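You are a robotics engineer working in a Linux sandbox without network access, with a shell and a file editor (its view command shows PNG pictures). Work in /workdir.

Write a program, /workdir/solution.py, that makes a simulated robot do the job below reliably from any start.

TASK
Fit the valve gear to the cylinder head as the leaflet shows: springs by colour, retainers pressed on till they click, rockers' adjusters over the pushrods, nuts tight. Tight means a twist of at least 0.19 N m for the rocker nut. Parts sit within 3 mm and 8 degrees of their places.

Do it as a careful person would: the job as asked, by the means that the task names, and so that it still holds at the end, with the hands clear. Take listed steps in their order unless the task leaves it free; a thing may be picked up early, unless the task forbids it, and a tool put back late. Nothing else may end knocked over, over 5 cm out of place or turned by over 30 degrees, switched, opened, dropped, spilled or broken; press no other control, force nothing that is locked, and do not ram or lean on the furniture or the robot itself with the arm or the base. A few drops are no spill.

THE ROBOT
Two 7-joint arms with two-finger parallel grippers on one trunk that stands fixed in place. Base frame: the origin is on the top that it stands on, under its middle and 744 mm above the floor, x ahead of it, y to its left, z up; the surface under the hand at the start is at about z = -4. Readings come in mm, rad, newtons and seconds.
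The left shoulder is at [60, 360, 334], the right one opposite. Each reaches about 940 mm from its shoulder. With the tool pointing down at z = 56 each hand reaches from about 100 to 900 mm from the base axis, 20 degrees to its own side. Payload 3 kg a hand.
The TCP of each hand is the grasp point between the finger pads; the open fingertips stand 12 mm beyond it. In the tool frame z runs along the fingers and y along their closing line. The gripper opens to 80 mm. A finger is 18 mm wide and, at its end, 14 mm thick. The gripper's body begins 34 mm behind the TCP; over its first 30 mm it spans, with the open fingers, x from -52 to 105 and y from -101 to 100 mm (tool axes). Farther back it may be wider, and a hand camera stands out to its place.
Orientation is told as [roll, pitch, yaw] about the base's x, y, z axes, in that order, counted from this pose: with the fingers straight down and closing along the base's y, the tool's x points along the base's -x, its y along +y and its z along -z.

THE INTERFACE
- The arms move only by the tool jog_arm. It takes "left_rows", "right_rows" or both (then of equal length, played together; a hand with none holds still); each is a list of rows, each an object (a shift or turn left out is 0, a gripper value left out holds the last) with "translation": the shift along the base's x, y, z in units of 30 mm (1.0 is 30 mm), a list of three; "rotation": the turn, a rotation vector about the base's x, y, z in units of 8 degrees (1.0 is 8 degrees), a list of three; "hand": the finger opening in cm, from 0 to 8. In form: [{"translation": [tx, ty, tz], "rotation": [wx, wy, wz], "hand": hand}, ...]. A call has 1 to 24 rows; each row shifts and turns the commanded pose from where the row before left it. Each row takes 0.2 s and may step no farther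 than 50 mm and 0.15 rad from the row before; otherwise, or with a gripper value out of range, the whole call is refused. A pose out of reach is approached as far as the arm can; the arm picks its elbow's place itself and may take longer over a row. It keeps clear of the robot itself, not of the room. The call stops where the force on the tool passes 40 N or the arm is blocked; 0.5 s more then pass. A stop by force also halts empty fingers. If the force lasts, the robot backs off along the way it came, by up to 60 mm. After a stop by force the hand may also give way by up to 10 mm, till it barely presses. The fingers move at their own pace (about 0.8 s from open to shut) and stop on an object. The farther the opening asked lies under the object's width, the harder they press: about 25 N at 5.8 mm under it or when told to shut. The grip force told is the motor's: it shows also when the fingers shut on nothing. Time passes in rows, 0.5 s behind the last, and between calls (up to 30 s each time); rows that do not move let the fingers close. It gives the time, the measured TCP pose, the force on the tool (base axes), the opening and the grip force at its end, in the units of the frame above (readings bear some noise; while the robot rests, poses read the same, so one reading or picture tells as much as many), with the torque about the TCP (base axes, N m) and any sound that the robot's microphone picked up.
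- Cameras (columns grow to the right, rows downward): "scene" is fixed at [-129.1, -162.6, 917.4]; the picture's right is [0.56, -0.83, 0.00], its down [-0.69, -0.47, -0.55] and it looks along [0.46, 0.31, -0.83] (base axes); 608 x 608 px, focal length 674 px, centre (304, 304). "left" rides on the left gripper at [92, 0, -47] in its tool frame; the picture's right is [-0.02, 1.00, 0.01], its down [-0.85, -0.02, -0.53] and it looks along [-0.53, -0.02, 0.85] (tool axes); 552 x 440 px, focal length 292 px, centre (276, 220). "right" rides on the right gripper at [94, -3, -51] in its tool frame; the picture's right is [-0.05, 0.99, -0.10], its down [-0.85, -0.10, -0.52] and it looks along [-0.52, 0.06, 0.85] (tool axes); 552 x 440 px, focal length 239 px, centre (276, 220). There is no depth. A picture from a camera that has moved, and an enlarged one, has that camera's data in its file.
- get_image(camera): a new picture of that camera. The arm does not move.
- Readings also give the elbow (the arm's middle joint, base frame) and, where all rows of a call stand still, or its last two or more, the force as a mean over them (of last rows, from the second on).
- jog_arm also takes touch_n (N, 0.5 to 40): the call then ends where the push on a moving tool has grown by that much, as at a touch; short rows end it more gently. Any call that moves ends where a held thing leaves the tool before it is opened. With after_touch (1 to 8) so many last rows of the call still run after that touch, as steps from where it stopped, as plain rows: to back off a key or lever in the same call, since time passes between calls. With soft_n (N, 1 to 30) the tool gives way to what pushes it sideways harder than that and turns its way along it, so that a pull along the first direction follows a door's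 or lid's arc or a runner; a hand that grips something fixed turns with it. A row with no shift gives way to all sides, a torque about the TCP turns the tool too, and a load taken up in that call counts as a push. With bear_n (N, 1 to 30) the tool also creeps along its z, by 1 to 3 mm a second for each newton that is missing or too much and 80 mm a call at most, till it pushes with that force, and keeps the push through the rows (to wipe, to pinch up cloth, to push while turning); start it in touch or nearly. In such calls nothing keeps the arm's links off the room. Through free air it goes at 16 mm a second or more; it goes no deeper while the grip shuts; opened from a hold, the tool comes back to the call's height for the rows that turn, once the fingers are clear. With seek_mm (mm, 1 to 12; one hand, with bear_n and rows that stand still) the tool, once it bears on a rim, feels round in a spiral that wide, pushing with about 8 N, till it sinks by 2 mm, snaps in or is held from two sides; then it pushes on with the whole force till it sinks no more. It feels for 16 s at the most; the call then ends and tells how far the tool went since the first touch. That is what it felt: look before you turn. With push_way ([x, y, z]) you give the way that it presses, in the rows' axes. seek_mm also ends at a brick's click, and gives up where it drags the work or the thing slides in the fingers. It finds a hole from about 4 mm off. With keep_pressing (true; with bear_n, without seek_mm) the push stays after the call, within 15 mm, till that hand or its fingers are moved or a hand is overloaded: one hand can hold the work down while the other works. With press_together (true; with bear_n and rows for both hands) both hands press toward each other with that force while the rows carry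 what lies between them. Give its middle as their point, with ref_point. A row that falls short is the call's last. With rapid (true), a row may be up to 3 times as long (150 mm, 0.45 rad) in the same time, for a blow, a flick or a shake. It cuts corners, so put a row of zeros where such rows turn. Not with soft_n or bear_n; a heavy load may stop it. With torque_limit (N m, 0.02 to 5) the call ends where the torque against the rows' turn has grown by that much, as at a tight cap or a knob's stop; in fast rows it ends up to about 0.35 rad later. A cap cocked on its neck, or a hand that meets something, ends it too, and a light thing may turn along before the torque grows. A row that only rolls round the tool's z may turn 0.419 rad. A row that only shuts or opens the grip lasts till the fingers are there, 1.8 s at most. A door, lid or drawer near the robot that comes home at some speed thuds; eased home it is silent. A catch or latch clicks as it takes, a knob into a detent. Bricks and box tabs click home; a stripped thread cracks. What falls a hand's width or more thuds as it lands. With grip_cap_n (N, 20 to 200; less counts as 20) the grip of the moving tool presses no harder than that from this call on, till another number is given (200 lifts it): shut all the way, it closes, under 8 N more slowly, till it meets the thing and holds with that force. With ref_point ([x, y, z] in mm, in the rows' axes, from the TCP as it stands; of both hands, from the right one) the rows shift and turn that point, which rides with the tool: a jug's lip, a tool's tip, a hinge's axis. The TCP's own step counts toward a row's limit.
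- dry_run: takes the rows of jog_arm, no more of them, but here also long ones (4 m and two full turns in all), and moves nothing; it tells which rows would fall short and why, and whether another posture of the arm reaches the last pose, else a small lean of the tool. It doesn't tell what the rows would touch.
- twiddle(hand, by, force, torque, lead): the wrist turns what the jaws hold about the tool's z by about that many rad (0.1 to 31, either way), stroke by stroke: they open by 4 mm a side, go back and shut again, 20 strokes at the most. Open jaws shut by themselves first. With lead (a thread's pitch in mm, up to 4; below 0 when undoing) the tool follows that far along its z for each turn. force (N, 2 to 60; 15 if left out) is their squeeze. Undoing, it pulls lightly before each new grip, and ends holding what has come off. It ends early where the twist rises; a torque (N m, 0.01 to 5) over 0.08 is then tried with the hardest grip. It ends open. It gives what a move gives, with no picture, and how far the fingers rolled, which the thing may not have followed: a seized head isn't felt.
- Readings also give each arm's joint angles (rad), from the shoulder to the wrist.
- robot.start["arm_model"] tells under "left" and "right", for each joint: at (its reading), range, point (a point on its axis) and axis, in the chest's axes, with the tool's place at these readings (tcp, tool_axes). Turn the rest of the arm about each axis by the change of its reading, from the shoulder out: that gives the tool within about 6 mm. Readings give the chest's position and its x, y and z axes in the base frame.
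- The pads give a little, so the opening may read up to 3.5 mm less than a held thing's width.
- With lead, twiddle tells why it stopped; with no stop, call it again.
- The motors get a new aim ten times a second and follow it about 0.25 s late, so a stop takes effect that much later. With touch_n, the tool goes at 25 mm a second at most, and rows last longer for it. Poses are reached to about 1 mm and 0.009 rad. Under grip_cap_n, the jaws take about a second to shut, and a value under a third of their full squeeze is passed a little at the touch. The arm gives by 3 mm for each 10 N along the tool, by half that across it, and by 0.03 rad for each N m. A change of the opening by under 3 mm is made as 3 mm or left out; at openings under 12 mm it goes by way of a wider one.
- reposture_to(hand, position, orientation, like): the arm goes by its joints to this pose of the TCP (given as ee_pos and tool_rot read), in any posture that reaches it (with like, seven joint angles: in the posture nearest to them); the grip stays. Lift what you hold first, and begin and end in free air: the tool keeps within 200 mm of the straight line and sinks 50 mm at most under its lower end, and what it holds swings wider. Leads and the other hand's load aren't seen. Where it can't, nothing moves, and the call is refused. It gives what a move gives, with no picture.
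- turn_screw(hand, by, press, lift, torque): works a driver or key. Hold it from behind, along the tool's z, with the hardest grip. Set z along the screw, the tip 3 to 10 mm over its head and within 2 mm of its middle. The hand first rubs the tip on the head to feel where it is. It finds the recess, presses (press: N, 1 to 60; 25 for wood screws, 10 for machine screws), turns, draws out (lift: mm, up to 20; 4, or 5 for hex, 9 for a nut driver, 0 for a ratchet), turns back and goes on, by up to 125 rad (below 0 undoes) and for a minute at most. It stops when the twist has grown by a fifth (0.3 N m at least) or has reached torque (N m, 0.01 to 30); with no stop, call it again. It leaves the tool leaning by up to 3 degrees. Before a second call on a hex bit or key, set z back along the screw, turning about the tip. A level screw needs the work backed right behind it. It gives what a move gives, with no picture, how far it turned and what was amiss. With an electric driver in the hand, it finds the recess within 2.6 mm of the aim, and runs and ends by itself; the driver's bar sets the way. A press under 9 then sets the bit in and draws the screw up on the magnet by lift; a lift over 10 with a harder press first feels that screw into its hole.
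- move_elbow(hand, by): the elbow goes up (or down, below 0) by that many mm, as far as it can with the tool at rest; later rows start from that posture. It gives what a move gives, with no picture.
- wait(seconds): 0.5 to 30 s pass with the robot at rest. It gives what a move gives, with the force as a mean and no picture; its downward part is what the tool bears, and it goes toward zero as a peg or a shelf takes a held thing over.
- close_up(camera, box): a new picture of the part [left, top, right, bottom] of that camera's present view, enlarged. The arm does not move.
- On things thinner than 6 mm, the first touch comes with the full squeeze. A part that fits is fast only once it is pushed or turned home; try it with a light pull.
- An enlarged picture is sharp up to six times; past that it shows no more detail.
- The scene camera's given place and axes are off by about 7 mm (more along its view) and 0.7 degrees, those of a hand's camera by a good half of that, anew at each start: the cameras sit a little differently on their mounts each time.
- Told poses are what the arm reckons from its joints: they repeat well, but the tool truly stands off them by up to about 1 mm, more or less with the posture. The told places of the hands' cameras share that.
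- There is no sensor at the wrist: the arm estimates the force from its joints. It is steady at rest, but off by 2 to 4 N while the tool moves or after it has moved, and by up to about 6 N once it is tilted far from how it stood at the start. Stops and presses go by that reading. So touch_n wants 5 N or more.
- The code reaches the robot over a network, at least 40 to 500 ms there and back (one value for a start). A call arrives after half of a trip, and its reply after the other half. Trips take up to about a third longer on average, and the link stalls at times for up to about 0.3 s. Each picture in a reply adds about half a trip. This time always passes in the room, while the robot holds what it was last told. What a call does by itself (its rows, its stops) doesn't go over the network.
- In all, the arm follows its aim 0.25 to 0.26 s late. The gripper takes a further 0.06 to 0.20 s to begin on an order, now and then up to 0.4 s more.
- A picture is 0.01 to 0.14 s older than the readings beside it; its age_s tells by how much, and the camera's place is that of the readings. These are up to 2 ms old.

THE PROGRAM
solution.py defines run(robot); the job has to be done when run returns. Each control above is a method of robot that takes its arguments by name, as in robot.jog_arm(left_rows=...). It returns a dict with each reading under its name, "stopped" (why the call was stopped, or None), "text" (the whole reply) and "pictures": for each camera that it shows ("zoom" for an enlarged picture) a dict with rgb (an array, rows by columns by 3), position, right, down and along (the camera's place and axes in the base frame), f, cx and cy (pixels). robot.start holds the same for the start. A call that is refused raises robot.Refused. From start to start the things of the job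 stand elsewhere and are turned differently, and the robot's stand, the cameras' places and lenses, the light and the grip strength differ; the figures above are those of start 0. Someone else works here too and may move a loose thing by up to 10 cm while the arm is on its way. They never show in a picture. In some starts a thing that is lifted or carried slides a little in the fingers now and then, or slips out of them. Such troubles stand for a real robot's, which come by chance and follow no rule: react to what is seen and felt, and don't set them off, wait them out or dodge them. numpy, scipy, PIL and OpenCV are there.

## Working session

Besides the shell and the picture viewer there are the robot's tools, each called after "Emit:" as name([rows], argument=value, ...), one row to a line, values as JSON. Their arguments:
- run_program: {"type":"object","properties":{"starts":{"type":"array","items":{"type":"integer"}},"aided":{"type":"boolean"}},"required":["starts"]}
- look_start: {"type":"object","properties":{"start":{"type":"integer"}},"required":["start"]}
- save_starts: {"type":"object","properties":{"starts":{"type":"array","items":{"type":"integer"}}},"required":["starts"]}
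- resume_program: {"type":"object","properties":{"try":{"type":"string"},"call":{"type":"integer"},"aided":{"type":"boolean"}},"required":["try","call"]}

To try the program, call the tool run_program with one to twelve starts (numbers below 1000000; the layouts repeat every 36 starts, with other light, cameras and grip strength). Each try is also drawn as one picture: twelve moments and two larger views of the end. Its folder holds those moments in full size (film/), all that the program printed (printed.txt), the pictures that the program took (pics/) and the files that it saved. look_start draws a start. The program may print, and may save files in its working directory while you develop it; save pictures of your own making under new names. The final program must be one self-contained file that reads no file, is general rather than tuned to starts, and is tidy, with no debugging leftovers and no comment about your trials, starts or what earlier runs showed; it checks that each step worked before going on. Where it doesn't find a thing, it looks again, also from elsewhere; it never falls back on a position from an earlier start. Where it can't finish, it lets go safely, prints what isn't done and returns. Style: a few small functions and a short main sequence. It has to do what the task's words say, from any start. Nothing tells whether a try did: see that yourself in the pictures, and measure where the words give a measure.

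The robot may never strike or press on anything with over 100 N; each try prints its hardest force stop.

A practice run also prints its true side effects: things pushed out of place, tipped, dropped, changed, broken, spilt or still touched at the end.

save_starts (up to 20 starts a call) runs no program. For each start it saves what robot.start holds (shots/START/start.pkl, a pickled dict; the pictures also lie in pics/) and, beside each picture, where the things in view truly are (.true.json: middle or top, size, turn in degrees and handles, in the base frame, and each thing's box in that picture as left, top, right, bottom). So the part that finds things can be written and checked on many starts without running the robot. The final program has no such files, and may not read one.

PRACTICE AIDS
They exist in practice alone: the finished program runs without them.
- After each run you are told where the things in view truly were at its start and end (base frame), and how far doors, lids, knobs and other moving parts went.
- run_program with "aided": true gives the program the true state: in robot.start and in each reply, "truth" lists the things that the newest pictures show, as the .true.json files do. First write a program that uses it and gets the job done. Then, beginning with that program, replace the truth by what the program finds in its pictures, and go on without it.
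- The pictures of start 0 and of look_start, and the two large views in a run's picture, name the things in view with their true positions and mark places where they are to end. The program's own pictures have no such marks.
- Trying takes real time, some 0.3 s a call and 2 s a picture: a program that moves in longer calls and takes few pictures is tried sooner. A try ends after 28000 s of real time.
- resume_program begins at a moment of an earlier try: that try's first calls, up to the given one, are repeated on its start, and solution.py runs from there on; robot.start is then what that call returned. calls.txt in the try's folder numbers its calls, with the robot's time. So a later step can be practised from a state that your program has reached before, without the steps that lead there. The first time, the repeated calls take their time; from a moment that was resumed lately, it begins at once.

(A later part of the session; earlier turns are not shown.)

```bash
cd /workdir; cat src/h_*.py
```

```text
# ---------------------------------------------------------------- taking parts and setting them down

def withdraw(bench, arm, rise=50):
    """Takes the hand back up to the lane."""
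    lane, hover, near = route(bench, arm, arm.aim, rise)
    if distance(arm.aim, lane) > 3 or norm(turn_between(arm.aim, lane)) > 0.05:
        arm.jog(paced([arm.aim, near], 10))
        arm.go(hover, lane)


def approach(bench, arm, goal, target=None):
    """Brings the hand high above the goal, in a posture from which it can get there."""
    lane, hover, near = route(bench, arm, goal)
    arm.failures.append(goal)
    bench.use(arm)
    arm.travel(lane)
    arm.adopt(best_posture(bench, arm, goal, bench.obstacles(target))[1])
    if not arm.can_follow([hover, near, goal]):
        arm.failures.append(goal)
        raise Trouble("the place was out of reach")
    arm.go(hover)


def sighted(bench, part, *views):
    return fit_part(part.kind, bench.shapes, part.pose, views, sway=0.12 * (part.kind == "rocker" or part.lean > 0.1))


def disown(bench, part, view):
    bench.loose.remove(part)
    bench.find_parts([view])
    if bench.is_vacant(part.pose, bench.loose):
        bench.mistaken.append(part)
    raise Trouble("the part was not where it had been seen")


def adapted(bench, grip):
    """The grip, shifted to where its part has been seen last."""
    def change(other):
        return distance(grip.held.pose, other.held.pose) + 30 * norm(turn_between(grip.hand, other.hand))

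    best = min(grips(bench, grip.part), key=lambda other: change(other) + 0.2 * other.cost)
    if change(best) > 9 or abs(best.held.lean - grip.held.lean) > 0.4:
        raise Trouble("the part lies otherwise than planned")
    return best


def home_in(bench, arm, grip):
    """Checks from high above and from close by how the part lies. Gives the grip that suits it."""
    part, above = grip.part, bench.look(arm)
    seen = sighted(bench, part, above)
    log('recheck', part.kind, part.place, seen.place, round(seen.lean, 2), round(seen.merit, 2))  # dev
    if seen.merit < 0.3 or norm((seen.place - part.place)[:2]) > 6:
        disown(bench, part, above)
    if part.kind == "rocker" or part.lean > 0.1:
        views = [above] + part.views
        seen = settle(sighted(bench, part, *views), bench.shapes, views)
        log('settled', seen.place, round(seen.lean, 2), round(seen.merit, 2))  # dev
        part.pose, part.views = seen.pose, seen.views
    arm.go(shifted(z=32) @ adapted(bench, grip).hand, step=20, touch_n=12)
    near = bench.look(arm)
    seen = sighted(bench, part, above, near)
    check = sighted(bench, seen, near)
    log('near', seen.place, round(seen.lean, 2), round(seen.merit, 2), round(check.merit, 2), 'q', arm.joints)  # dev
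    if check.views and check.merit < 0.22:
        disown(bench, part, near)
    part.pose = seen.pose
    return adapted(bench, grip)


def seize(bench, arm, grip):
    """Goes down on the part, shuts the fingers and lifts it."""
    if not (arm.feel(shifted(z=5) @ grip.hand, 4, 7) and arm.lower(grip.hand[2, 3], 2)):
        if distance(arm.pose, grip.hand) > 3.5:
            raise Trouble("the fingers met something")
        arm.rise(0.8)
    opening = arm.gap
    if not arm.open(0):
        arm.rise(1.5)
        arm.open(0)
    bench.loose = [part for part in bench.loose if part is not grip.part]
    log('gap', arm.gap, round(grip.span, 1), round(grip.width, 1), arm.pose[:3, 3] - grip.hand[:3, 3])  # dev
    if not max(grip.span - 12, 5) < arm.gap < grip.width + 3:
        arm.open(opening)
        raise Trouble("the grip missed")
    arm.held = Part(grip.part.kind, frame(apply(inv(arm.pose), grip.hand[:3, 3]) * (1, 0, 1)) @ grip.held.pose)
    arm.sure = abs(arm.gap + 1 - grip.span) < 3
    withdraw(bench, arm, 32)
    sight_held(bench, arm)


def search(bench, kind=None):
    """Looks for a part that has gone astray: first under the hand, then all over the bench."""
    if bench.lacks_part:
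        bench.find_parts([bench.look(bench.active)])
    if bench.lacks_part:
        bench.survey()
    if kind and not any(part.kind == kind for part in bench.loose):
        bench.mistaken = []
        bench.survey()


def pick(bench, seat, parts):
    plan = plan_pick(bench, seat, parts)
    if plan[0] == np.inf:
        bench.counted = np.inf
    arm, goal, gap, grip = chosen(plan)
    log('PICK', seat, arm.side, grip.part.place, 'lean', round(grip.part.lean, 2), 'hand z', goal[:3, 2], 'gap', round(gap), 'held', grip.held.place, round(grip.held.lean, 2))  # dev
    arm.open(gap)
    approach(bench, arm, goal, grip.part)
    grip = home_in(bench, arm, grip)
    arm.go(shifted(z=24) @ grip.hand, step=8)
    seize(bench, arm, grip)
    arm.failures.pop()


def sight_held(bench, arm):
    """Updates how the part lies in the fingers. Gives the view, with the part among its screens."""
    if not arm.held:
        raise Trouble("the part slipped out of the fingers")
    view, shape, axes = bench.look(arm), bench.shapes[arm.held.kind], abs(arm.held.pose[:3, :3].T)
    spread, fits = np.r_[axes @ (1.5, 0.2, 3), axes @ (0.005, 0.08, 0.005)], []
    for slip, tilt in itertools.product((0, 4), (0, 0.3, -0.3, 0.6, -0.6)):
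        start = view.hand @ frame(-(6 + slip) * UP, (0, tilt, 0)) @ shifted(z=6) @ arm.held.pose
        pose, support = fit(shape, start, [view], spread, [10, 7, 5, 4, 3, 2])
        fits.append((pose, support - 0.15 * abs(tilt)))
    pose, support = max(fits, key=lambda f: f[1])
    if support > 0.25:
        arm.held.pose = inv(view.hand) @ pose
    arm.sure &= support > 0.3
    log('held', (inv(view.hand) @ pose)[:3, 3], (inv(view.hand) @ pose)[:3, 2], np.array([fits[0][1], support]))  # dev
    return view.but(screens=view.screens + [(shape, pose)])


def check_spot(bench, arm, place):
    spot, view = drum(*place[:2], 14, bench.board, bench.board), sight_held(bench, arm)
    log('spot', colour_share("mat", spot, [view]), view.shows(spot).mean())  # dev
    if view.shows(spot).mean() > 0.4 and colour_share("mat", spot, [view]) < 0.3:
        bench.mat = bench.mat[norm(bench.mat - spot.mean(0), axis=1) > 25]
        raise Trouble("the spot on the mat was not free")


def set_down(bench, arm, seat):
    """Stands the held part on a free spot of the mat and looks at how it has come to rest."""
    _, goal = chosen(plan_drop(bench, resting_hands(bench, arm, seat), arm.gap))
    lane, hover, near = route(bench, arm, goal, 15)
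    part = Part(seat.kind, goal @ arm.held.pose)
    log('SET DOWN', seat, part.place, round(part.lean, 2))  # dev
    approach(bench, arm, goal)
    check_spot(bench, arm, part.place)
    arm.go(near, step=20, touch_n=12)
    arm.feel(shifted(z=-4) @ goal, 2, 5)
    arm.failures.pop()
    seat.rests.append(part.place)
    arm.open(arm.gap + 10)
    arm.go(arm.aim @ shifted(z=14), shifted(z=25) @ arm.aim @ shifted(z=22), step=5)
    views = [bench.look(arm)]
    arm.go(hover)
    views.append(bench.look(arm))
    upright = frame(part.place) @ squared(part, UP)
    upright = shifted(z=bench.board - apply(upright, bench.shapes[seat.kind].corners)[:, 2].min()) @ upright
    part = settle(fit_part(seat.kind, bench.shapes, upright, views), bench.shapes, views)
    log('rests', part.place, round(part.lean, 2), round(part.merit, 2))  # dev
    if part.merit > 0.35:
        bench.loose.append(part)
    else:
        bench.find_parts(views[1:])
    arm.go(lane)


# ---------------------------------------------------------------- fitting

def aligned(bench, arm, seat):
    """The hand's pose that has the part in its seat, by one picture of both the part and the head."""
    if not bench.track_head(sight_held(bench, arm)):
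        bench.counted = np.inf
        raise Trouble("the head was not where it had been seen")
    if arm.held.lean > 0.27:
        raise Trouble("the part has tilted in the fingers")
    yaw = 0 if seat.step == "rocker" else yaw_of(inv(bench.head) @ arm.pose @ arm.held.pose)
    return bench.seated(seat).pose @ turned(z=yaw) @ inv(arm.held.pose)


def thread_on(bench, arm, seat):
    """One try at lowering the held part onto its seat. Tells whether it got there, or was lost on the way."""
    goal, entry, slack = aligned(bench, arm, seat), seat.entry * bench.scale, seat.slack * bench.scale
    arm.go(shifted(z=entry + 4) @ goal, step=4)
    arm.lower(goal[2, 3] - 1.5, slack + 1.5)
    log('short', arm.pose[:3, 3] - goal[:3, 3])  # dev
    if arm.held and arm.pose[2, 3] - goal[2, 3] > slack:
        arm.bear(9, [arm.aim] * 4, 2, seek_mm=3)
        arm.lower(goal[2, 3] - 1.5, slack + 1.5)
        log('sought', arm.pose[:3, 3] - goal[:3, 3])  # dev
    if arm.held:
        sight_held(bench, arm)
        log('miss', apply(arm.pose, arm.held.place) - bench.seated(seat).place, 'q', arm.joints)  # dev
        if not bench.is_home(seat, arm.pose @ arm.held.pose):
            arm.go(shifted(z=entry + 9) @ goal, step=6)
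            return False
    return True


def insert(bench, arm, seat):
    """Puts the held part on its seat and lets it go."""
    arm.sure = arm.clicked = False
    _, goal = chosen(plan_drop(bench, fitting_hands(bench, arm, seat, arm.held), arm.gap))
    log('INSERT', seat, arm.side, goal[:3, 3])  # dev
    approach(bench, arm, goal)
    goal, seat.yaw = aligned(bench, arm, seat), yaw_of(goal)
    arm.go(shifted(z=seat.entry * bench.scale + 9) @ goal, step=20, touch_n=12)
    if not any(thread_on(bench, arm, seat) for _ in range(3)):
        raise Trouble("the part would not go on")
    arm.failures.pop()
    if seat.step == "nut" and arm.held:
        run_down(bench, arm, seat)
    elif arm.held:
        arm.open(arm.gap + 8)
    arm.rise(22)


def over_seat(bench, seat, height):
    """The upright hand with its fingertips this high above the seated part's middle."""
    return frame(bench.seated(seat).place + (height + 12) * UP, seat.yaw * UP)


def is_seen_home(bench, arm, seat):
    seated, shape = bench.seated(seat), bench.shapes["rod top" if seat.step == "pushrod" else seat.kind]
    above = over_seat(bench, seat, (82 - seat.place[2]) * bench.scale + 14)
    arm.rise(above[2, 3] - arm.aim[2, 3])
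    arm.travel(above)
    view = bench.look(arm)
    pose, support = max((fit(shape, shifted(z=z) @ seated.pose, [view], [1, 1, 1, 0.03, 0.03, 0.02], [6, 4, 3, 2, 2])
                         for z in np.arange(0, seat.slack, 3)), key=lambda f: f[1])
    log('confirm', seat, pose[:3, 3] - seated.place, pose[:3, 2], round(support, 2))  # dev
    return support > 0.5 and bench.is_home(seat, pose)


def touch_top(bench, arm, seat, start=9):
    """Sets the fingertips on the part, either side of its hole. Gives its height above its seat."""
    top, gap = bench.shapes[seat.kind].solids[0][:, 2].max(), 0 if seat.step == "pushrod" else 13
    above = over_seat(bench, seat, top + start)
    arm.rise(above[2, 3] - arm.aim[2, 3])
    if abs(arm.gap - gap) > 2:
        arm.open(gap)
    arm.travel(above)
    arm.lower(above[2, 3] - start - 6, 10)
    log('top', arm.pose[:3, 3] - over_seat(bench, seat, top)[:3, 3])  # dev
    return arm.pose[2, 3] - above[2, 3] + start


def check_by_touch(bench, arm, seat):
    """Feels whether the part is down on its seat. One that has stuck higher up is taken off again."""
    height = touch_top(bench, arm, seat, seat.entry * bench.scale + 9)
    if height < -4:
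        seat.yaw = None
        raise Trouble("the part was not on its seat")
    if height > seat.slack * bench.scale + 1:
        part = Part(seat.kind, shifted(z=height - 2.5) @ bench.seated(seat).pose)
        grip = Grip(bench, part, over_seat(bench, seat, HOLD[seat.kind] * bench.scale + height - 2.5), 0)
        arm.rise(8)
        arm.open(grip.width + 10)
        seize(bench, arm, grip)
        raise Trouble("the part had stuck above its seat")


def click_home(bench, arm, seat):
    """Presses the retainer down with the fingertips, slowly and harder each time, till it clicks."""
    for force in (27, 32, 35):
        if not arm.clicked:
            arm.feel(shifted(z=-18) @ arm.aim, 1, force)
            log('pressed', arm.pose[2, 3] - over_seat(bench, seat, 4.5 * bench.scale)[2, 3], arm.clicked)  # dev
    if not arm.clicked and abs(touch_top(bench, arm, seat)) > 1:
        raise Trouble("the retainer did not click")


def run_down(bench, arm, seat):
    """Spins the nut down its thread, stroke by stroke, till it stops."""
    start = over_seat(bench, seat, 1.5)
    stroke = max(free_stroke(bench, arm, start), 0.6)
    if not arm.held or arm.held.lean > 0.06 or abs(arm.held.place[0]) > 2:
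        arm.open(25 * bench.scale + 12)
    for _ in range(int(48 / stroke)):
        if not arm.held:
            arm.roll(arm.wrist(start) - arm.wrist(arm.aim))
            arm.go(start, step=5, touch_n=12)
        arm.held = None
        if arm.twiddle(stroke, 1.2 * bench.scale):
            return


def tighten(bench, arm, seat):
    """The pads slip on the nut's side before it is tight, so the fingertips finish it, pressed on its top."""
    run_down(bench, arm, seat)
    twists = []
    while len(twists) < 3 or np.mean(twists[-3:]) < 0.22:
        if len(twists) > 7 or abs(touch_top(bench, arm, seat)) > 2.5:
            raise Trouble("the nut did not come tight")
        force = min((24.5 if len(twists) < 4 else 28) / bench.scale, 30)
        arm.jog([arm.aim] * 4, bear_n=force)
        twists.append(arm.bear(force, [arm.aim @ turned(z=-0.05 * n) for n in range(1, 8)], 22))
    log('twists', np.array(twists))  # dev


def secure(bench, arm, seat):
    """Checks that the part is on its seat, and fastens it if it needs that."""
    if not is_seen_home(bench, arm, seat) or seat.step == "retainer":
        check_by_touch(bench, arm, seat)
    if seat.step == "retainer":
        click_home(bench, arm, seat)
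    if seat.step == "nut":
        tighten(bench, arm, seat)
    bench.record(bench.fitted + [seat])


# ---------------------------------------------------------------- the job

def advance(bench, seat):
    """Takes the next step toward filling the seat. Tells whether it is filled."""
    arm = bench.active
    if not arm.held and seat.yaw is not None:
        secure(bench, arm, seat)
        return True
    seat.yaw = None
    withdraw(bench, arm)
    if not arm.held:
        search(bench, seat.kind)
        rate_seat(bench, seat)
        pick(bench, seat, bench.loose)
    elif arm.held.kind != seat.kind:
        set_down(bench, arm, Seat(arm.held.kind, 0))
    elif arm.sure and fitting_cost(arm, seat, arm.held) < handover_cost(seat) + 3:
        insert(bench, arm, seat)
    else:
        set_down(bench, arm, seat)
    return False


def make_way(bench, seats):
    """Moves a part that the gear on these seats would hem in. Tells whether none is left."""
    withdraw(bench, bench.active)
    if bench.active.held:
        set_down(bench, bench.active, Seat(bench.active.held.kind, 0))
    search(bench)
    for seat, part in hemmed_in(bench, seats):
        pick(bench, seat, [part])
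        return False
    return True


def persist(action, tries, bench, subject):
    """Repeats an action till it is done. Tells whether it got so far."""
    for arm in bench.arms:
        arm.failures = arm.failures[-8:]
    for _ in range(tries):
        try:
            if action(bench, subject):
                return True
        except (Trouble, bench.active.robot.Refused) as trouble:
            print(f"Trying again, as {trouble}.")
    return False


def fill(bench, seat):
    if not persist(advance, 32, bench, seat):
        raise Trouble(f"{seat} could not be fitted")


def prepare(bench):
    for arm in bench.arms:
        raised = shifted(z=max(330 - arm.aim[2, 3], 0)) @ arm.aim
        arm.go(raised, shifted(x=min(450 - raised[0, 3], 0)) @ raised)
    for _ in range(3):
        try:
            return bench.measure()
        except Trouble as trouble:
            print(f"Looking again, as {trouble}.")
    raise Trouble("the bench could not be made out")


def stand_clear(bench):
    arm = bench.active
    if bench.shapes:
        withdraw(bench, arm)
    if arm.held:
        set_down(bench, arm, Seat(arm.held.kind, 0))
    arm.park()


def run(robot):
    bench = Bench(robot)
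    try:
        prepare(bench)
        for step in STEPS:
            seats = [Seat(colour if step == "spring" else step, n) for n, colour in enumerate(bench.colours)]
            persist(make_way, 8, bench, seats)
            for seat in seats:
                fill(bench, seat)
    except (Trouble, robot.Refused) as trouble:
        left = list(itertools.product(STEPS, range(1, 5)))[len(bench.fitted):]
        print(f"Stopped, as {trouble}. Not done:", ", ".join(f"{step} {n}" for step, n in left))
    try:
        stand_clear(bench)
    except (Trouble, robot.Refused) as trouble:
        print(f"The hand could not be parked: {trouble}")
```

```bash
cd /workdir; cat dev/mk.py dev/wrap.py dev/ed.py dev/s.sh dev/lg.sh; ls runs; ls runs/034* ; ls runs/034*/* | head -50
```

```text
# mk.py [RUN STATE [only-expression]] -> dev solution.py
import sys,glob,zlib,base64,pickle
s=''.join(open(f).read() for f in sorted(glob.glob('/workdir/src/*.py')))+open('/workdir/dev/wrap.py').read()
a=sys.argv[1:]
if a and a[0]!='-':
    b=open(f'/workdir/runs/{a[0]}/state_{a[1]}.pkl','rb').read(); print('call',pickle.loads(b)['call'])
    s+=f'_STATE = {base64.b64encode(zlib.compress(b))!r}\n'
if len(a)>2: s+=f'_ONLY = lambda b, seat: {a[2]}\n'
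open('/workdir/solution.py','w').write(s)
import re,ast,builtins
src=''.join(open(f).read() for f in sorted(glob.glob('/workdir/src/*.py')))
have=set(re.findall(r'def (\w+)',src))|{n.attr for n in ast.walk(ast.parse(src)) if isinstance(n,ast.Attribute) and isinstance(n.ctx,ast.Store)}|{'KEEP_OUT','PARKED'}
for o,at in set(re.findall(r'\b(bench|arm|seat|part|grip|view|self|held|active|seen)\.(\w+)',src)):
    if at not in have: print('LINT attr',o,at)
T=ast.parse(src); names=set(dir(builtins))|{'log','trouble'}
for n in ast.walk(T):
    if isinstance(n,ast.Name) and isinstance(n.ctx,ast.Store): names.add(n.id)
    if isinstance(n,(ast.FunctionDef,ast.ClassDef)): names.add(n.name)
    if isinstance(n,ast.arg): names.add(n.arg)
    if isinstance(n,ast.alias): names.add(n.asname or n.name)
for n in {n.id for n in ast.walk(T) if isinstance(n,ast.Name)}-names: print('LINT name',n)
import symtable
top=symtable.symtable(src,'s','exec'); G={x.get_name() for x in top.get_symbols() if x.is_assigned() or x.is_imported()}|set(dir(builtins))|{'log','trouble'}
def walk(t):
    for x in t.get_symbols():
        if x.is_global() and x.get_name() not in G: print('LINT global',t.get_name(),x.get_name())
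    for c in t.get_children(): walk(c)
walk(top)


# ======== dev recorder (not part of the final program)
import pickle as _pk, time as _tm, traceback as _tb, builtins as _bi
_real_run = run
_LOG = None
def log(*a):
    if _LOG: _bi.print(*a, file=_LOG, flush=True)
class _Rec:
    def __init__(s, robot):
        s._r = robot; s.start = robot.start; s.Refused = robot.Refused; s.n = 0
        s.f = open('replies.pkl', 'wb'); s.save('start', {}, robot.start)
    def save(s, name, k, o):
        d = dict(o); d['pictures'] = {c: {a: b for a, b in p.items() if a != 'rgb'} for c, p in (o.get('pictures') or {}).items()}
        _pk.dump((s.n, name, k, d), s.f); s.f.flush()
    def __getattr__(s, name):
        def call(**k):
            try:
                o = getattr(s._r, name)(**k)
            except s._r.Refused as e:
                s.n += 1; s.save(name, k, {'refused': str(e)}); log(f'  #{s.n} {name} REFUSED {e}'); raise
            s.n += 1; s.save(name, k, o)
            h = k.get('hand') or k.get('camera') or ('left' if 'left_rows' in k else 'right')
            extra = [l[:150] for l in o['text'].split('\n') if not l.startswith(('left_', 'right_', 'chest', 'time_s', 'left joints', 'right joints'))]
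            kk = {a: b for a, b in k.items() if not a.endswith('_rows') and a not in ('hand', 'camera')}
            if h + '_ee_pos' in o and name != 'get_image':
                log(f"  #{s.n} {name[:3]} {h[0]} t={o['time_s']} {kk or ''} {o[h+'_ee_pos']} {o[h+'_tool_rot']} F{o[h+'_wrist_force']} Tz{o[h+'_torque'][2]} g{o[h+'_finger_gap']}/{o[h+'_grasp_force']}", *extra)
            else:
                log(f'  #{s.n} {name} {h[0]}', *(extra if name == 'dry_run' else []))
            if h + '_ee_pos' in o: s.last = o
            if name == 'get_image' and o.get('truth') and _KIND and h != 'scene' and s.last[h + '_finger_gap'] > 3:
                T = [t for t in o['truth'] if _NAMES.get(t['name']) == _KIND[-1]]
                T = sorted(T, key=lambda t: norm(np.subtract(t['centre'], s.last[h + '_ee_pos'])[:2]))[:1]
                log('     TRUE', *[(t['centre'], t['yaw'], t['tilt']) for t in T])
            return o
        return call
def run(robot):
    global _LOG
    _LOG = open('log.txt', 'w'); np.set_printoptions(precision=2, suppress=True, linewidth=200)
    globals()['print'] = lambda *a: (log('PRINT', *a), a[0].startswith('Stopped') and _bi.print(a[0]) if isinstance(a[0], str) else 0)
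    try:
        _real_run(_Rec(robot))
    except Exception:
        log(_tb.format_exc()); _bi.print('CRASH', _tb.format_exc().split('\n')[-2])
    log('cpu', _tm.process_time())

_KIND = []
_NAMES = {'red valve spring':'red spring','blue valve spring':'blue spring','spring retainer':'retainer','rocker nut':'nut','pushrod':'pushrod','rocker arm':'rocker'}
_fill, _prepare = fill, prepare
def fill(b, seat):
    if any((f.step, f.station) == (seat.step, seat.station) for f in b.fitted): return
    skip = '_ONLY' in globals() and not _ONLY(b, seat)
    if skip and _KIND: return
    _KIND.append(seat.kind); n = b.arms[0].robot.n
    log('=====', seat, 'call', n, 't', b.active.reply['time_s'])
    d = {k: getattr(b, k) for k in ('head', 'scale', 'leaflet', 'cloths', 'rack', 'mat', 'wall', 'colours', 'counted')}
    d.update(loose=[(p.kind, p.pose, p.merit) for p in b.loose], fitted=[(f.kind, f.step, f.station) for f in b.fitted], active=b.arms.index(b.active), call=n, **{a.side: (a.mount, a.gain) for a in b.arms})
    _pk.dump(d, open(f'state_{seat.step}{seat.station + 1}.pkl', 'wb'))
    if len(_KIND) == 1: _pk.dump(d, open('cal.pkl', 'wb'))
    if not skip: _fill(b, seat)
def prepare(b):
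    if '_STATE' not in globals(): return _prepare(b)
    import base64, zlib
    d = _pk.loads(zlib.decompress(base64.b64decode(_STATE))); vars(b).update(d)
    b.loose = [Part(*p) for p in d['loose']]; b.active = b.arms[d['active']]; b.shapes = part_shapes(b.scale); b.record([Seat(f[0], f[2]) for f in d['fitted']])
    for a in b.arms: a.mount, a.gain = d[a.side]
_stand_clear = stand_clear
def stand_clear(b):
    _stand_clear(b)
    r = b.arms[0].robot; c = r.start['pictures'].get('scene') or r.get_image(camera='scene')['pictures']['scene']
    for name, P in (('leaflet', b.leaflet[b.leaflet[:, 2] < 240]), ('end', apply(b.head, b.body.corners))):
        if (name == 'end') == bool(b.fitted) and len(P):
            q = (P - c['position']) @ np.c_[c['right'], c['down'], c['along']]; px = np.clip(q[:, :2] / q[:, 2:] * c['f'] + (c['cx'], c['cy']), 0, 607)
            cv2.imwrite(name + '.png', r.close_up(camera='scene', box=[*px.min(0).astype(int).tolist(), *px.max(0).astype(int).tolist()])['pictures']['zoom']['rgb'][..., ::-1])
def edit(p,*pairs):
    p='/workdir/src/'+p.split('/')[-1]; s=open(p).read()
    for a,b in pairs:
        if isinstance(a,tuple):
            i=s.index(a[0]); j=s.index(a[1],i) if a[1] else len(s); s=s[:i]+b+s[j:]
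        else:
            assert a in s,a
            s=s.replace(a,b)
    open(p,'w').write(s)
#!/bin/sh
# high-level log of a run
grep -v '^  #\|^   [a-z]\|^found\|^ranked\|^calibrate' /workdir/runs/$1/log.txt | sed 's/  */ /g; s/\[ /[/g; s/ \]/]/g; s/\.0\([],]\)/\1/g' | tr '\n' '|' | sed 's/|=====/\n=====/g; s/|PICK/\nPICK/g; s/|INSERT/\nINSERT/g; s/|SET/\nSET/g; s/|PRINT/\nPRINT/g'; echo
#!/bin/sh
sed "s/stops so far[^N]*N//; s/; the commanded pose now lies on the row's line, as far along as [a-z ]*//; s/; the commanded pose is now the m[a-z ]*//; s/the force on the tool changed by as much as was asked/touch/; s/, ('valve gear leaflet'[^)]*)//; s/ (\(left\|right\) hand)//" /workdir/runs/$1/log.txt | grep -v get_image
004_start0
005_start0
006_start0
007_start0
008_start0
009_start1
009_start10
009_start11
009_start13
009_start2
009_start3
010_start0
010_start12
010_start14
010_start15
010_start16
010_start17
010_start4
010_start5
010_start6
010_start7
010_start8
010_start9
011_start18
011_start19
011_start20
011_start21
011_start22
011_start23
011_start24
011_start25
011_start26
011_start27
011_start28
011_start29
012_start30
012_start31
012_start32
012_start33
012_start34
012_start35
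013_start0
014_start0
015_start2
015_start5
015_start7
016_start0
017_start0
018_start0
019_start0
020_start0
021_start0
022_start0
023_start0
024_start37
024_start38
024_start39
024_start43
025_start36
025_start38
025_start39
026_start1
026_start10
026_start13
026_start2
026_start27
026_start7
027_start1
027_start10
027_start13
027_start2
027_start27
027_start7
028_start40
028_start41
028_start42
028_start44
028_start45
028_start46
028_start47
028_start48
028_start49
028_start50
028_start51
028_start52
029_start42
029_start45
029_start53
029_start54
029_start55
029_start56
029_start57
029_start58
029_start59
029_start60
030_start61
030_start62
030_start64
030_start65
030_start66
030_start67
030_start68
030_start69
030_start70
030_start71
031_start36
031_start44
031_start48
031_start50
032_start49
033_start53
034_start44
034_start48
034_start50
034_start69
runs/034_start44:
cal.pkl
calls.txt
end.png
film
film.png
log.txt
pics
printed.txt
replies.pkl
solution.py
state_nut1.pkl
state_nut2.pkl
state_nut3.pkl
state_nut4.pkl
state_pushrod1.pkl
state_pushrod2.pkl
state_pushrod3.pkl
state_pushrod4.pkl
state_retainer1.pkl
state_retainer2.pkl
state_retainer3.pkl
state_retainer4.pkl
state_rocker1.pkl
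state_rocker2.pkl
state_rocker3.pkl
state_rocker4.pkl
state_spring1.pkl
state_spring2.pkl
state_spring3.pkl
state_spring4.pkl

runs/034_start48:
cal.pkl
calls.txt
end.png
film
film.png
log.txt
pics
printed.txt
replies.pkl
solution.py
state_nut1.pkl
state_nut2.pkl
state_nut3.pkl
state_nut4.pkl
state_pushrod1.pkl
state_pushrod2.pkl
state_pushrod3.pkl
state_pushrod4.pkl
state_retainer1.pkl
state_retainer2.pkl
state_retainer3.pkl
state_retainer4.pkl
state_rocker1.pkl
state_rocker2.pkl
state_rocker3.pkl
state_rocker4.pkl
state_spring1.pkl
state_spring2.pkl
state_spring3.pkl
state_spring4.pkl

runs/034_start50:
cal.pkl
calls.txt
end.png
film
film.png
log.txt
pics
printed.txt
replies.pkl
solution.py
state_retainer1.pkl
state_retainer2.pkl
state_retainer3.pkl
state_retainer4.pkl
state_spring1.pkl
state_spring2.pkl
state_spring3.pkl
state_spring4.pkl

runs/034_start69:
cal.pkl
calls.txt
end.png
film
film.png
log.txt
pics
printed.txt
replies.pkl
solution.py
state_pushrod1.pkl
state_pushrod2.pkl
state_pushrod3.pkl
state_pushrod4.pkl
state_retainer1.pkl
state_retainer2.pkl
state_retainer3.pkl
state_retainer4.pkl
state_rocker1.pkl
state_rocker2.pkl
state_rocker3.pkl
state_rocker4.pkl
state_spring1.pkl
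state_spring2.pkl
state_spring3.pkl
state_spring4.pkl
runs/034_start44/cal.pkl
runs/034_start44/calls.txt
runs/034_start44/end.png
runs/034_start44/film.png
runs/034_start44/log.txt
runs/034_start44/printed.txt
runs/034_start44/replies.pkl
runs/034_start44/solution.py
runs/034_start44/state_nut1.pkl
runs/034_start44/state_nut2.pkl
runs/034_start44/state_nut3.pkl
runs/034_start44/state_nut4.pkl
runs/034_start44/state_pushrod1.pkl
runs/034_start44/state_pushrod2.pkl
runs/034_start44/state_pushrod3.pkl
runs/034_start44/state_pushrod4.pkl
runs/034_start44/state_retainer1.pkl
runs/034_start44/state_retainer2.pkl
runs/034_start44/state_retainer3.pkl
runs/034_start44/state_retainer4.pkl
runs/034_start44/state_rocker1.pkl
runs/034_start44/state_rocker2.pkl
runs/034_start44/state_rocker3.pkl
runs/034_start44/state_rocker4.pkl
runs/034_start44/state_spring1.pkl
runs/034_start44/state_spring2.pkl
runs/034_start44/state_spring3.pkl
runs/034_start44/state_spring4.pkl
runs/034_start48/cal.pkl
runs/034_start48/calls.txt
runs/034_start48/end.png
runs/034_start48/film.png
runs/034_start48/log.txt
runs/034_start48/printed.txt
runs/034_start48/replies.pkl
runs/034_start48/solution.py
runs/034_start48/state_nut1.pkl
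runs/034_start48/state_nut2.pkl
runs/034_start48/state_nut3.pkl
runs/034_start48/state_nut4.pkl
runs/034_start48/state_pushrod1.pkl
runs/034_start48/state_pushrod2.pkl
runs/034_start48/state_pushrod3.pkl
runs/034_start48/state_pushrod4.pkl
runs/034_start48/state_retainer1.pkl
runs/034_start48/state_retainer2.pkl
runs/034_start48/state_retainer3.pkl
runs/034_start48/state_retainer4.pkl
runs/034_start48/state_rocker1.pkl
runs/034_start48/state_rocker2.pkl
```

```bash
cd /workdir; sh dev/lg.sh 034_start44 | awk '/===== nut 1/,/===== nut 2/' | cut -c1-230 | tail -75; cat runs/034_start44/printed.txt | head -30
```

```text
  #788 jog l t=1259.2 {'touch_n': 12} [300.9, 123.7, 145.2] [0.0, 0.003, -0.07] F[0.6, -0.7, -0.2] Tz-0.08 g41.0/0.0
  #789 twi l t=1268.5 {'by': 3.8000000000000003, 'lead': 1.2793409189830016, 'torque': 0.12} [299.8, 123.6, 144.8] [0.0, 0.0, 2.41] F[0.4, -1.1, 1.3] Tz-0.03 g41.2/0.0 fingers rolled: 3.805 strokes: 2
  #790 jog l t=1271.2  [299.5, 123.8, 144.8] [0.002, -0.002, -0.054] F[-0.4, -0.7, 0.2] Tz-0.06 g41.2/0.1
  #791 jog l t=1272.0 {'touch_n': 12} [300.0, 122.7, 145.6] [0.002, -0.002, -0.07] F[-0.4, -0.8, 0.4] Tz-0.1 g41.2/0.1
  #792 twi l t=1282.8 {'by': 3.8000000000000003, 'lead': 1.2793409189830016, 'torque': 0.12} [299.9, 123.4, 144.7] [0.002, 0.002, 2.416] F[0.9, -2.0, -0.8] Tz-0.05 g41.0/0.0 fingers rolled: 3.805 strokes: 2
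  #793 jog l t=1285.7  [299.0, 123.6, 144.1] [-0.003, -0.004, -0.063] F[-0.2, -0.2, -0.1] Tz-0.01 g41.0/0.0
  #794 jog l t=1286.4 {'touch_n': 12} [300.4, 122.9, 145.3] [-0.004, -0.003, -0.066] F[-0.7, -0.6, 0.2] Tz-0.18 g41.0/0.0
  #795 twi l t=1296.8 {'by': 3.8000000000000003, 'lead': 1.2793409189830016, 'torque': 0.12} [300.3, 123.4, 144.1] [0.004, 0.0, 2.41] F[-0.1, -1.2, -0.1] Tz-0.11 g40.5/0.1 fingers rolled: 3.805 strokes: 2
  #796 jog l t=1299.6  [300.1, 123.5, 144.1] [-0.005, 0.004, -0.058] F[0.9, -0.5, 0.9] Tz-0.13 g40.5/0.0
  #797 jog l t=1300.4 {'touch_n': 12} [300.2, 123.3, 146.0] [-0.005, 0.003, -0.065] F[0.5, -0.2, 1.2] Tz-0.11 g40.5/0.0
  #798 twi l t=1310.8 {'by': 3.8000000000000003, 'lead': 1.2793409189830016, 'torque': 0.12} [300.4, 123.1, 145.1] [-0.002, -0.002, 2.419] F[0.8, -1.2, 0.5] Tz-0.01 g41.0/0.1 fingers rolled: 3.805 strokes: 2
  #799 jog l t=1313.4  [300.3, 122.4, 145.5] [0.004, -0.002, -0.065] F[0.3, -0.6, 0.4] Tz-0.22 g41.0/0.0
  #800 jog l t=1314.1 {'touch_n': 12} [300.4, 122.5, 145.0] [0.003, 0.0, -0.068] F[0.5, -0.7, 0.9] Tz-0.1 g41.0/0.1
  #801 twi l t=1324.7 {'by': 3.8000000000000003, 'lead': 1.2793409189830016, 'torque': 0.12} [300.2, 123.3, 144.1] [-0.004, -0.002, 2.416] F[0.3, -0.4, 0.6] Tz-0.08 g41.2/0.0 fingers rolled: 3.805 strokes: 2
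  #802 jog l t=1327.4  [300.4, 123.8, 144.1] [0.009, 0.002, -0.061] F[0.4, 0.3, -0.2] Tz-0.09 g41.2/0.1
  #803 jog l t=1328.2 {'touch_n': 12} [299.9, 122.8, 145.5] [0.002, -0.004, -0.068] F[0.7, 0.6, 0.1] Tz-0.16 g41.2/0.1
  #804 twi l t=1338.6 {'by': 3.8000000000000003, 'lead': 1.2793409189830016, 'torque': 0.12} [300.4, 123.2, 144.6] [0.0, 0.001, 2.412] F[-0.6, 0.0, 0.7] Tz0.01 g41.0/0.0 fingers rolled: 3.805 strokes: 2
  #805 jog l t=1341.5  [300.6, 123.6, 144.6] [0.0, 0.0, -0.056] F[1.3, -1.3, -0.3] Tz-0.09 g41.0/0.2
  #806 jog l t=1342.2 {'touch_n': 12} [299.6, 123.1, 145.8] [-0.002, 0.0, -0.068] F[1.0, -0.5, -0.4] Tz-0.13 g41.0/0.1
  #807 twi l t=1359.9 {'by': 3.8000000000000003, 'lead': 1.2793409189830016, 'torque': 0.12} [300.0, 123.0, 144.9] [0.0, 0.0, -2.709] F[0.1, -1.6, 0.3] Tz-0.07 g39.5/0.0 fingers rolled: 3.281 strokes: 3 stopped: the twist at the w
  #808 jog l t=1361.1  [299.6, 123.7, 166.2] [0.0, 0.0, -2.709] F[-0.1, 0.4, -1.0] Tz-0.14 g39.5/0.1
  #809 jog l t=1361.8  [299.6, 123.3, 173.6] [0.0, 0.0, -2.709] F[1.4, -0.7, 0.0] Tz-0.19 g39.5/0.1
  #810 jog l t=1366.7  [299.8, 123.4, 173.7] [-0.001, -0.002, -0.07] F[0.1, -0.5, 0.2] Tz-0.08 g39.5/0.0
     TRUE ([199.0, -85.0, 21.0], 38.0, 0)
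confirm nut 1 [ 0.23 -0.32 -0.68] [-0.   -0.01  1.  ] 0.62
  #812 jog l t=1367.5  [299.8, 123.3, 173.7] [-0.001, -0.002, -0.07] F[-0.1, -0.1, 0.0] Tz-0.1 g39.5/0.0
  #813 jog l t=1368.3  [299.8, 123.3, 173.8] [-0.001, -0.002, -0.07] F[-0.3, -0.2, 0.0] Tz-0.1 g39.5/0.0
  #814 jog l t=1370.0 {'touch_n': 12} [300.9, 123.9, 146.2] [-0.001, -0.002, -0.07] F[0.2, -0.7, -0.2] Tz0.02 g39.5/0.1
  #815 twi l t=1381.7 {'by': 3.8000000000000003, 'lead': 1.2793409189830016, 'torque': 0.12} [300.8, 123.4, 146.1] [0.0, -0.003, -0.089] F[0.5, -0.4, 0.6] Tz-0.02 g39.5/0.0 fingers rolled: 0.035 strokes: 2 stopped: the twist at th
  #816 jog l t=1382.6  [300.5, 123.2, 162.5] [0.0, -0.003, -0.089] F[-0.1, -1.6, 0.3] Tz-0.05 g39.5/0.1
  #817 jog l t=1383.6  [300.5, 123.1, 162.6] [0.0, -0.003, -0.089] F[-0.5, -1.6, -0.3] Tz-0.1 g13.5/0.0
  #818 jog l t=1384.3  [300.5, 123.1, 162.5] [0.0, -0.003, -0.072] F[-0.5, -1.0, 0.0] Tz-0.12 g13.5/0.1
  #819 jog l t=1386.6 {'touch_n': 6} [300.8, 123.0, 153.6] [0.0, -0.003, -0.072] F[-0.7, -0.2, 3.6] Tz-0.06 g13.5/0.1 stopped in row 9: touch
top [ 0.55 -0.13  0.19]
  #820 jog l t=1388.0 {'bear_n': np.float64(22.98058286400408)} [300.8, 123.0, 153.4] [0.0, -0.002, -0.072] F[-5.8, 4.4, 21.5] Tz-0.07 g13.5/0.1
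  #821 jog l t=1389.9 {'bear_n': np.float64(22.98058286400408)} [300.3, 122.2, 153.4] [0.0, -0.002, -0.414] F[-5.2, 1.8, 20.5] Tz0.03 g13.5/0.0
  #822 jog l t=1390.7  [300.1, 122.8, 167.9] [0.001, 0.0, -0.421] F[0.2, -0.4, -0.7] Tz-0.11 g13.5/0.0
  #823 jog l t=1391.8  [300.8, 123.6, 162.7] [0.002, 0.002, -0.063] F[-0.6, -1.3, 0.0] Tz-0.08 g13.5/0.1
  #824 jog l t=1394.2 {'touch_n': 6} [300.8, 123.4, 153.6] [0.002, 0.002, -0.066] F[0.0, -0.1, 0.6] Tz-0.06 g13.5/0.1 stopped in row 9: touch
top [0.55 0.27 0.19]
  #825 jog l t=1395.5 {'bear_n': np.float64(22.98058286400408)} [300.9, 123.1, 153.3] [0.0, 0.0, -0.066] F[-6.5, 5.6, 21.6] Tz0.0 g13.0/0.1
  #826 jog l t=1397.5 {'bear_n': np.float64(22.98058286400408)} [300.7, 122.4, 153.5] [0.0, -0.002, -0.41] F[-6.2, 2.1, 22.6] Tz0.14 g13.5/0.0
  #827 jog l t=1398.2  [300.1, 123.0, 167.1] [0.0, 0.0, -0.415] F[0.0, -1.6, -0.2] Tz-0.17 g13.5/0.1
  #828 jog l t=1399.4  [301.4, 123.3, 162.6] [0.0, 0.002, -0.061] F[0.0, -0.4, 0.3] Tz-0.05 g13.5/0.1
  #829 jog l t=1401.7 {'touch_n': 6} [301.4, 123.1, 153.6] [0.0, 0.002, -0.065] F[-1.1, -0.8, 0.6] Tz-0.09 g13.5/0.0 stopped in row 9: touch
top [ 1.15 -0.03  0.19]
  #830 jog l t=1403.0 {'bear_n': np.float64(22.98058286400408)} [301.5, 122.9, 153.3] [0.0, 0.0, -0.065] F[-6.8, 2.4, 24.0] Tz-0.08 g13.5/0.2
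  #831 jog l t=1404.0 {'bear_n': np.float64(22.98058286400408)} [301.5, 122.9, 153.9] [0.0, 0.0, -0.098] F[0.4, -1.5, 1.3] Tz-0.05 g13.5/0.0  stopped in row 3: the force on the tool passed its limit at 40 N (the readings are from 
  #832 jog l t=1404.8  [301.1, 122.8, 175.8] [0.0, -0.002, -0.099] F[0.0, -1.8, -1.1] Tz-0.12 g13.5/0.1 
  #833 jog l t=1405.5  [300.7, 123.8, 162.4] [0.0, 0.0, -0.066] F[-0.1, -1.1, 2.0] Tz-0.06 g13.5/0.0 
  #834 jog l t=1407.9 {'touch_n': 6} [300.7, 123.3, 153.5] [0.0, 0.0, -0.066] F[-0.1, -0.8, 0.9] Tz-0.08 g13.5/0.0  stopped in row 9: touch
top [0.45 0.17 0.09]
  #835 jog l t=1409.3 {'bear_n': np.float64(22.98058286400408)} [300.7, 123.1, 153.3] [0.0, 0.0, -0.066] F[-6.9, 5.0, 25.1] Tz-0.12 g13.5/0.2 
  #836 jog l t=1410.4 {'bear_n': np.float64(22.98058286400408)} [300.7, 122.5, 153.6] [0.0, 0.0, -0.126] F[-1.5, -1.1, 3.9] Tz-0.01 g13.5/0.1  stopped in row 3: the force on the tool passed its limit at 40 N (the readings are from
  #837 jog l t=1411.1  [300.7, 122.7, 175.0] [0.0, -0.002, -0.126] F[-0.4, -1.1, 0.1] Tz-0.03 g13.5/0.1 
  #838 jog l t=1411.9  [300.4, 123.0, 163.0] [0.0, 0.0, -0.07] F[-0.2, -0.8, 0.2] Tz-0.05 g13.5/0.0 
  #839 jog l t=1414.2 {'touch_n': 6} [300.6, 123.2, 153.5] [0.002, 0.002, -0.07] F[0.0, -0.6, 0.4] Tz-0.06 g13.5/0.1  stopped in row 9: touch
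top [0.35 0.07 0.09]
  #840 jog l t=1415.1 {'bear_n': np.float64(26.26352327314752)} [300.7, 123.0, 153.6] [0.002, 0.002, -0.07] F[-0.2, 0.2, 0.0] Tz-0.09 g13.5/0.0  stopped in row 2: the force on the tool passed its limit at 40 N (the readings are fr
  #841 jog l t=1417.0 {'bear_n': np.float64(26.26352327314752)} [300.9, 121.5, 153.4] [0.0, 0.0, -0.417] F[-9.5, 2.0, 26.7] Tz0.01 g13.2/0.0 
  #842 jog l t=1417.8  [300.0, 122.7, 166.5] [0.0, 0.0, -0.421] F[0.3, 0.0, -0.2] Tz-0.2 g13.5/0.1 
  #843 jog l t=1418.9  [301.2, 123.0, 162.9] [0.0, 0.0, -0.063] F[-0.1, -1.0, 0.7] Tz-0.03 g13.5/0.0 
  #844 jog l t=1421.3 {'touch_n': 6} [300.8, 122.9, 153.4] [0.0, 0.0, -0.066] F[0.0, -0.8, 0.2] Tz-0.07 g13.5/0.1  stopped in row 9: touch
top [ 0.55 -0.23 -0.01]
  #845 jog l t=1422.7 {'bear_n': np.float64(26.26352327314752)} [300.9, 122.6, 153.2] [0.0, 0.0, -0.066] F[-7.3, 6.0, 25.1] Tz-0.02 g13.5/0.0 
  #846 jog l t=1424.0 {'bear_n': np.float64(26.26352327314752)} [301.0, 122.0, 153.6] [0.0, 0.002, -0.193] F[-4.2, 3.8, 15.4] Tz-0.05 g13.5/0.0  stopped in row 5: the force on the tool passed its limit at 44 N (the readings are fr
  #847 jog l t=1424.8  [301.2, 122.5, 175.1] [0.0, 0.0, -0.195] F[-1.0, -0.1, 0.7] Tz-0.16 g13.5/0.1 
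  #848 jog l t=1425.5  [300.2, 122.4, 162.2] [0.0, 0.002, -0.066] F[0.1, 0.4, 0.6] Tz-0.05 g13.5/0.1 
  #849 jog l t=1427.9 {'touch_n': 6} [300.2, 122.3, 153.6] [0.0, 0.0, -0.07] F[-0.4, -2.3, 1.1] Tz-0.06 g13.5/0.1  stopped in row 9: touch
top [-0.05 -0.83  0.19]
  #850 jog l t=1429.3 {'bear_n': np.float64(26.26352327314752)} [300.4, 121.9, 153.4] [0.0, -0.002, -0.07] F[-4.9, 1.3, 23.2] Tz0.01 g14.0/0.8 
  #851 jog l t=1431.2 {'bear_n': np.float64(26.26352327314752)} [300.0, 121.8, 153.4] [0.0, -0.002, -0.408] F[-9.4, 1.7, 27.6] Tz0.27 g13.5/0.0 
  #852 jog l t=1432.1  [300.3, 122.9, 166.0] [0.0, 0.002, -0.417] F[-0.7, -0.8, 0.1] Tz-0.16 g13.5/0.0 
twists [0.14 0.31 0.07 0.02 0.21 0.11 0.43]
===== nut 2 call 852 t 1432.1
```

```bash
cd /workdir; ls -t dev | head -12; diff <(cat src/*.py) runs/033_start53/solution.py | grep -c . ; tail -40 runs/033_start53/solution.py; grep -l "close_up" dev/*.py
```

```text
st.py
g2.py
g1.py
wrap.py
src_bak2
g3.py
v5.py
v4.py
chain.py
k4.py
v3.py
v2.py
1123
    Rr.park(); L.open(36); Rr.open(36)
    def seed(arm, pose, q5):
        az = np.arctan2(*(pose[:2, 3] - arm.shoulder)[::-1]); s = arm.sign
        q7 = (s * (yaw_of(pose) - az) - q5 + 0.785 + np.pi) % (2 * np.pi) - np.pi - 0.785
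        free = np.ones((7, 1)); free[4 if q5 else 2] = 0
        return Chain(robot.start, arm.side).reach(np.array([[-s * az, 0, 0, 2.7, q5, -0.3 if q5 else 0.6, q7]]), pose, 15, free)[0][0]
    def rep(arm, pose, like):
        t = arm.reply['time_s']
        try:
            arm.note(robot.reposture_to(hand=arm.side, position=pose[:3, 3].tolist(), orientation=Rotation.from_matrix(pose[:3, :3]).as_euler('xyz').tolist(), like=like.tolist()), pose)
        except robot.Refused as e: print('REF', e)
        0 and print('rep', round(arm.reply['time_s'] - t, 1), like, arm.joints, round(distance(arm.pose, pose), 1), arm.reply['stopped'] or '')
    def dry(arm, poses):
        t = robot.dry_run(**arm.rows(poses))['text']
        m = re.search(r'\(row (\d): (.*?); short by ([\d.]+)', t)
        return (m[1] + ':' + m[2].replace('the arm would meet the ', '').replace(' at its end (1 is at the shoulder)', '') + ':' + m[3]) if m else 'ok'
    def at(az, r, z, pitch=0, yaw=0, arm=L):
        return frame((60, 360, 0), az * UP) @ frame((r, 0, z), (0, pitch, 0)) @ turned(z=yaw)
    import pickle
    out = []
    def real(arm, pose):
        try: arm.follow([pose], 20)
        except Trouble: pass
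        m = re.search(r'\(row \d+: (.*?); short', arm.reply['text'])
        out.append((arm.side, m and m[1], {k: v for k, v in arm.reply.items() if k not in ('pictures', 'truth')})); arm.aim = arm.pose
        return arm.pose[:3, 3].round(), m and m[1][-10:]
    L.park(); print(L.joints)
    for az in (-1.3, -0.6, -0.1, 0.3):
        for yaw in (0.5, 2.4):
            lane = frame(at(az, 330, 260)[:3, 3] - (0, 40 * (az > 0), 0), yaw * UP); Rr.travel(lane); rep(Rr, lane, seed(Rr, lane, 0))
            print(az, yaw, [dry(Rr, [frame(at(az, r, z)[:3, 3], (p, 0, 0)) @ turned(z=yaw) for r, z in ((300, 200), (260, 15), (60, 15))]) for p in (0, 0.3)], end=' ')
            for z in (140, 220):
                print(real(Rr, frame(at(az, 300, z)[:3, 3], yaw * UP)), real(Rr, frame(at(az, 150, z)[:3, 3], yaw * UP)), end=' '); Rr.follow([lane])
            print()
    for y in (-60, 100):
        lane = frame((350, y, 260), 2.9 * UP); Rr.travel(lane); rep(Rr, lane, seed(Rr, lane, 0)); print(real(Rr, frame((30, y, 240), 2.9 * UP))); Rr.follow([lane])
    Rr.park()
    for y in (60, -100, -260, -380):
        lane = frame((350, y, 260), -2.9 * UP); L.travel(lane); rep(L, lane, seed(L, lane, 0)); print(real(L, frame((30, y, 240), -2.9 * UP))); L.follow([lane])
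    pickle.dump(({k: v for k, v in robot.start.items() if k != 'pictures'}, out), open('k.pkl', 'wb'))
dev/base.py
dev/data.py
dev/e8.py
dev/wrap.py
```

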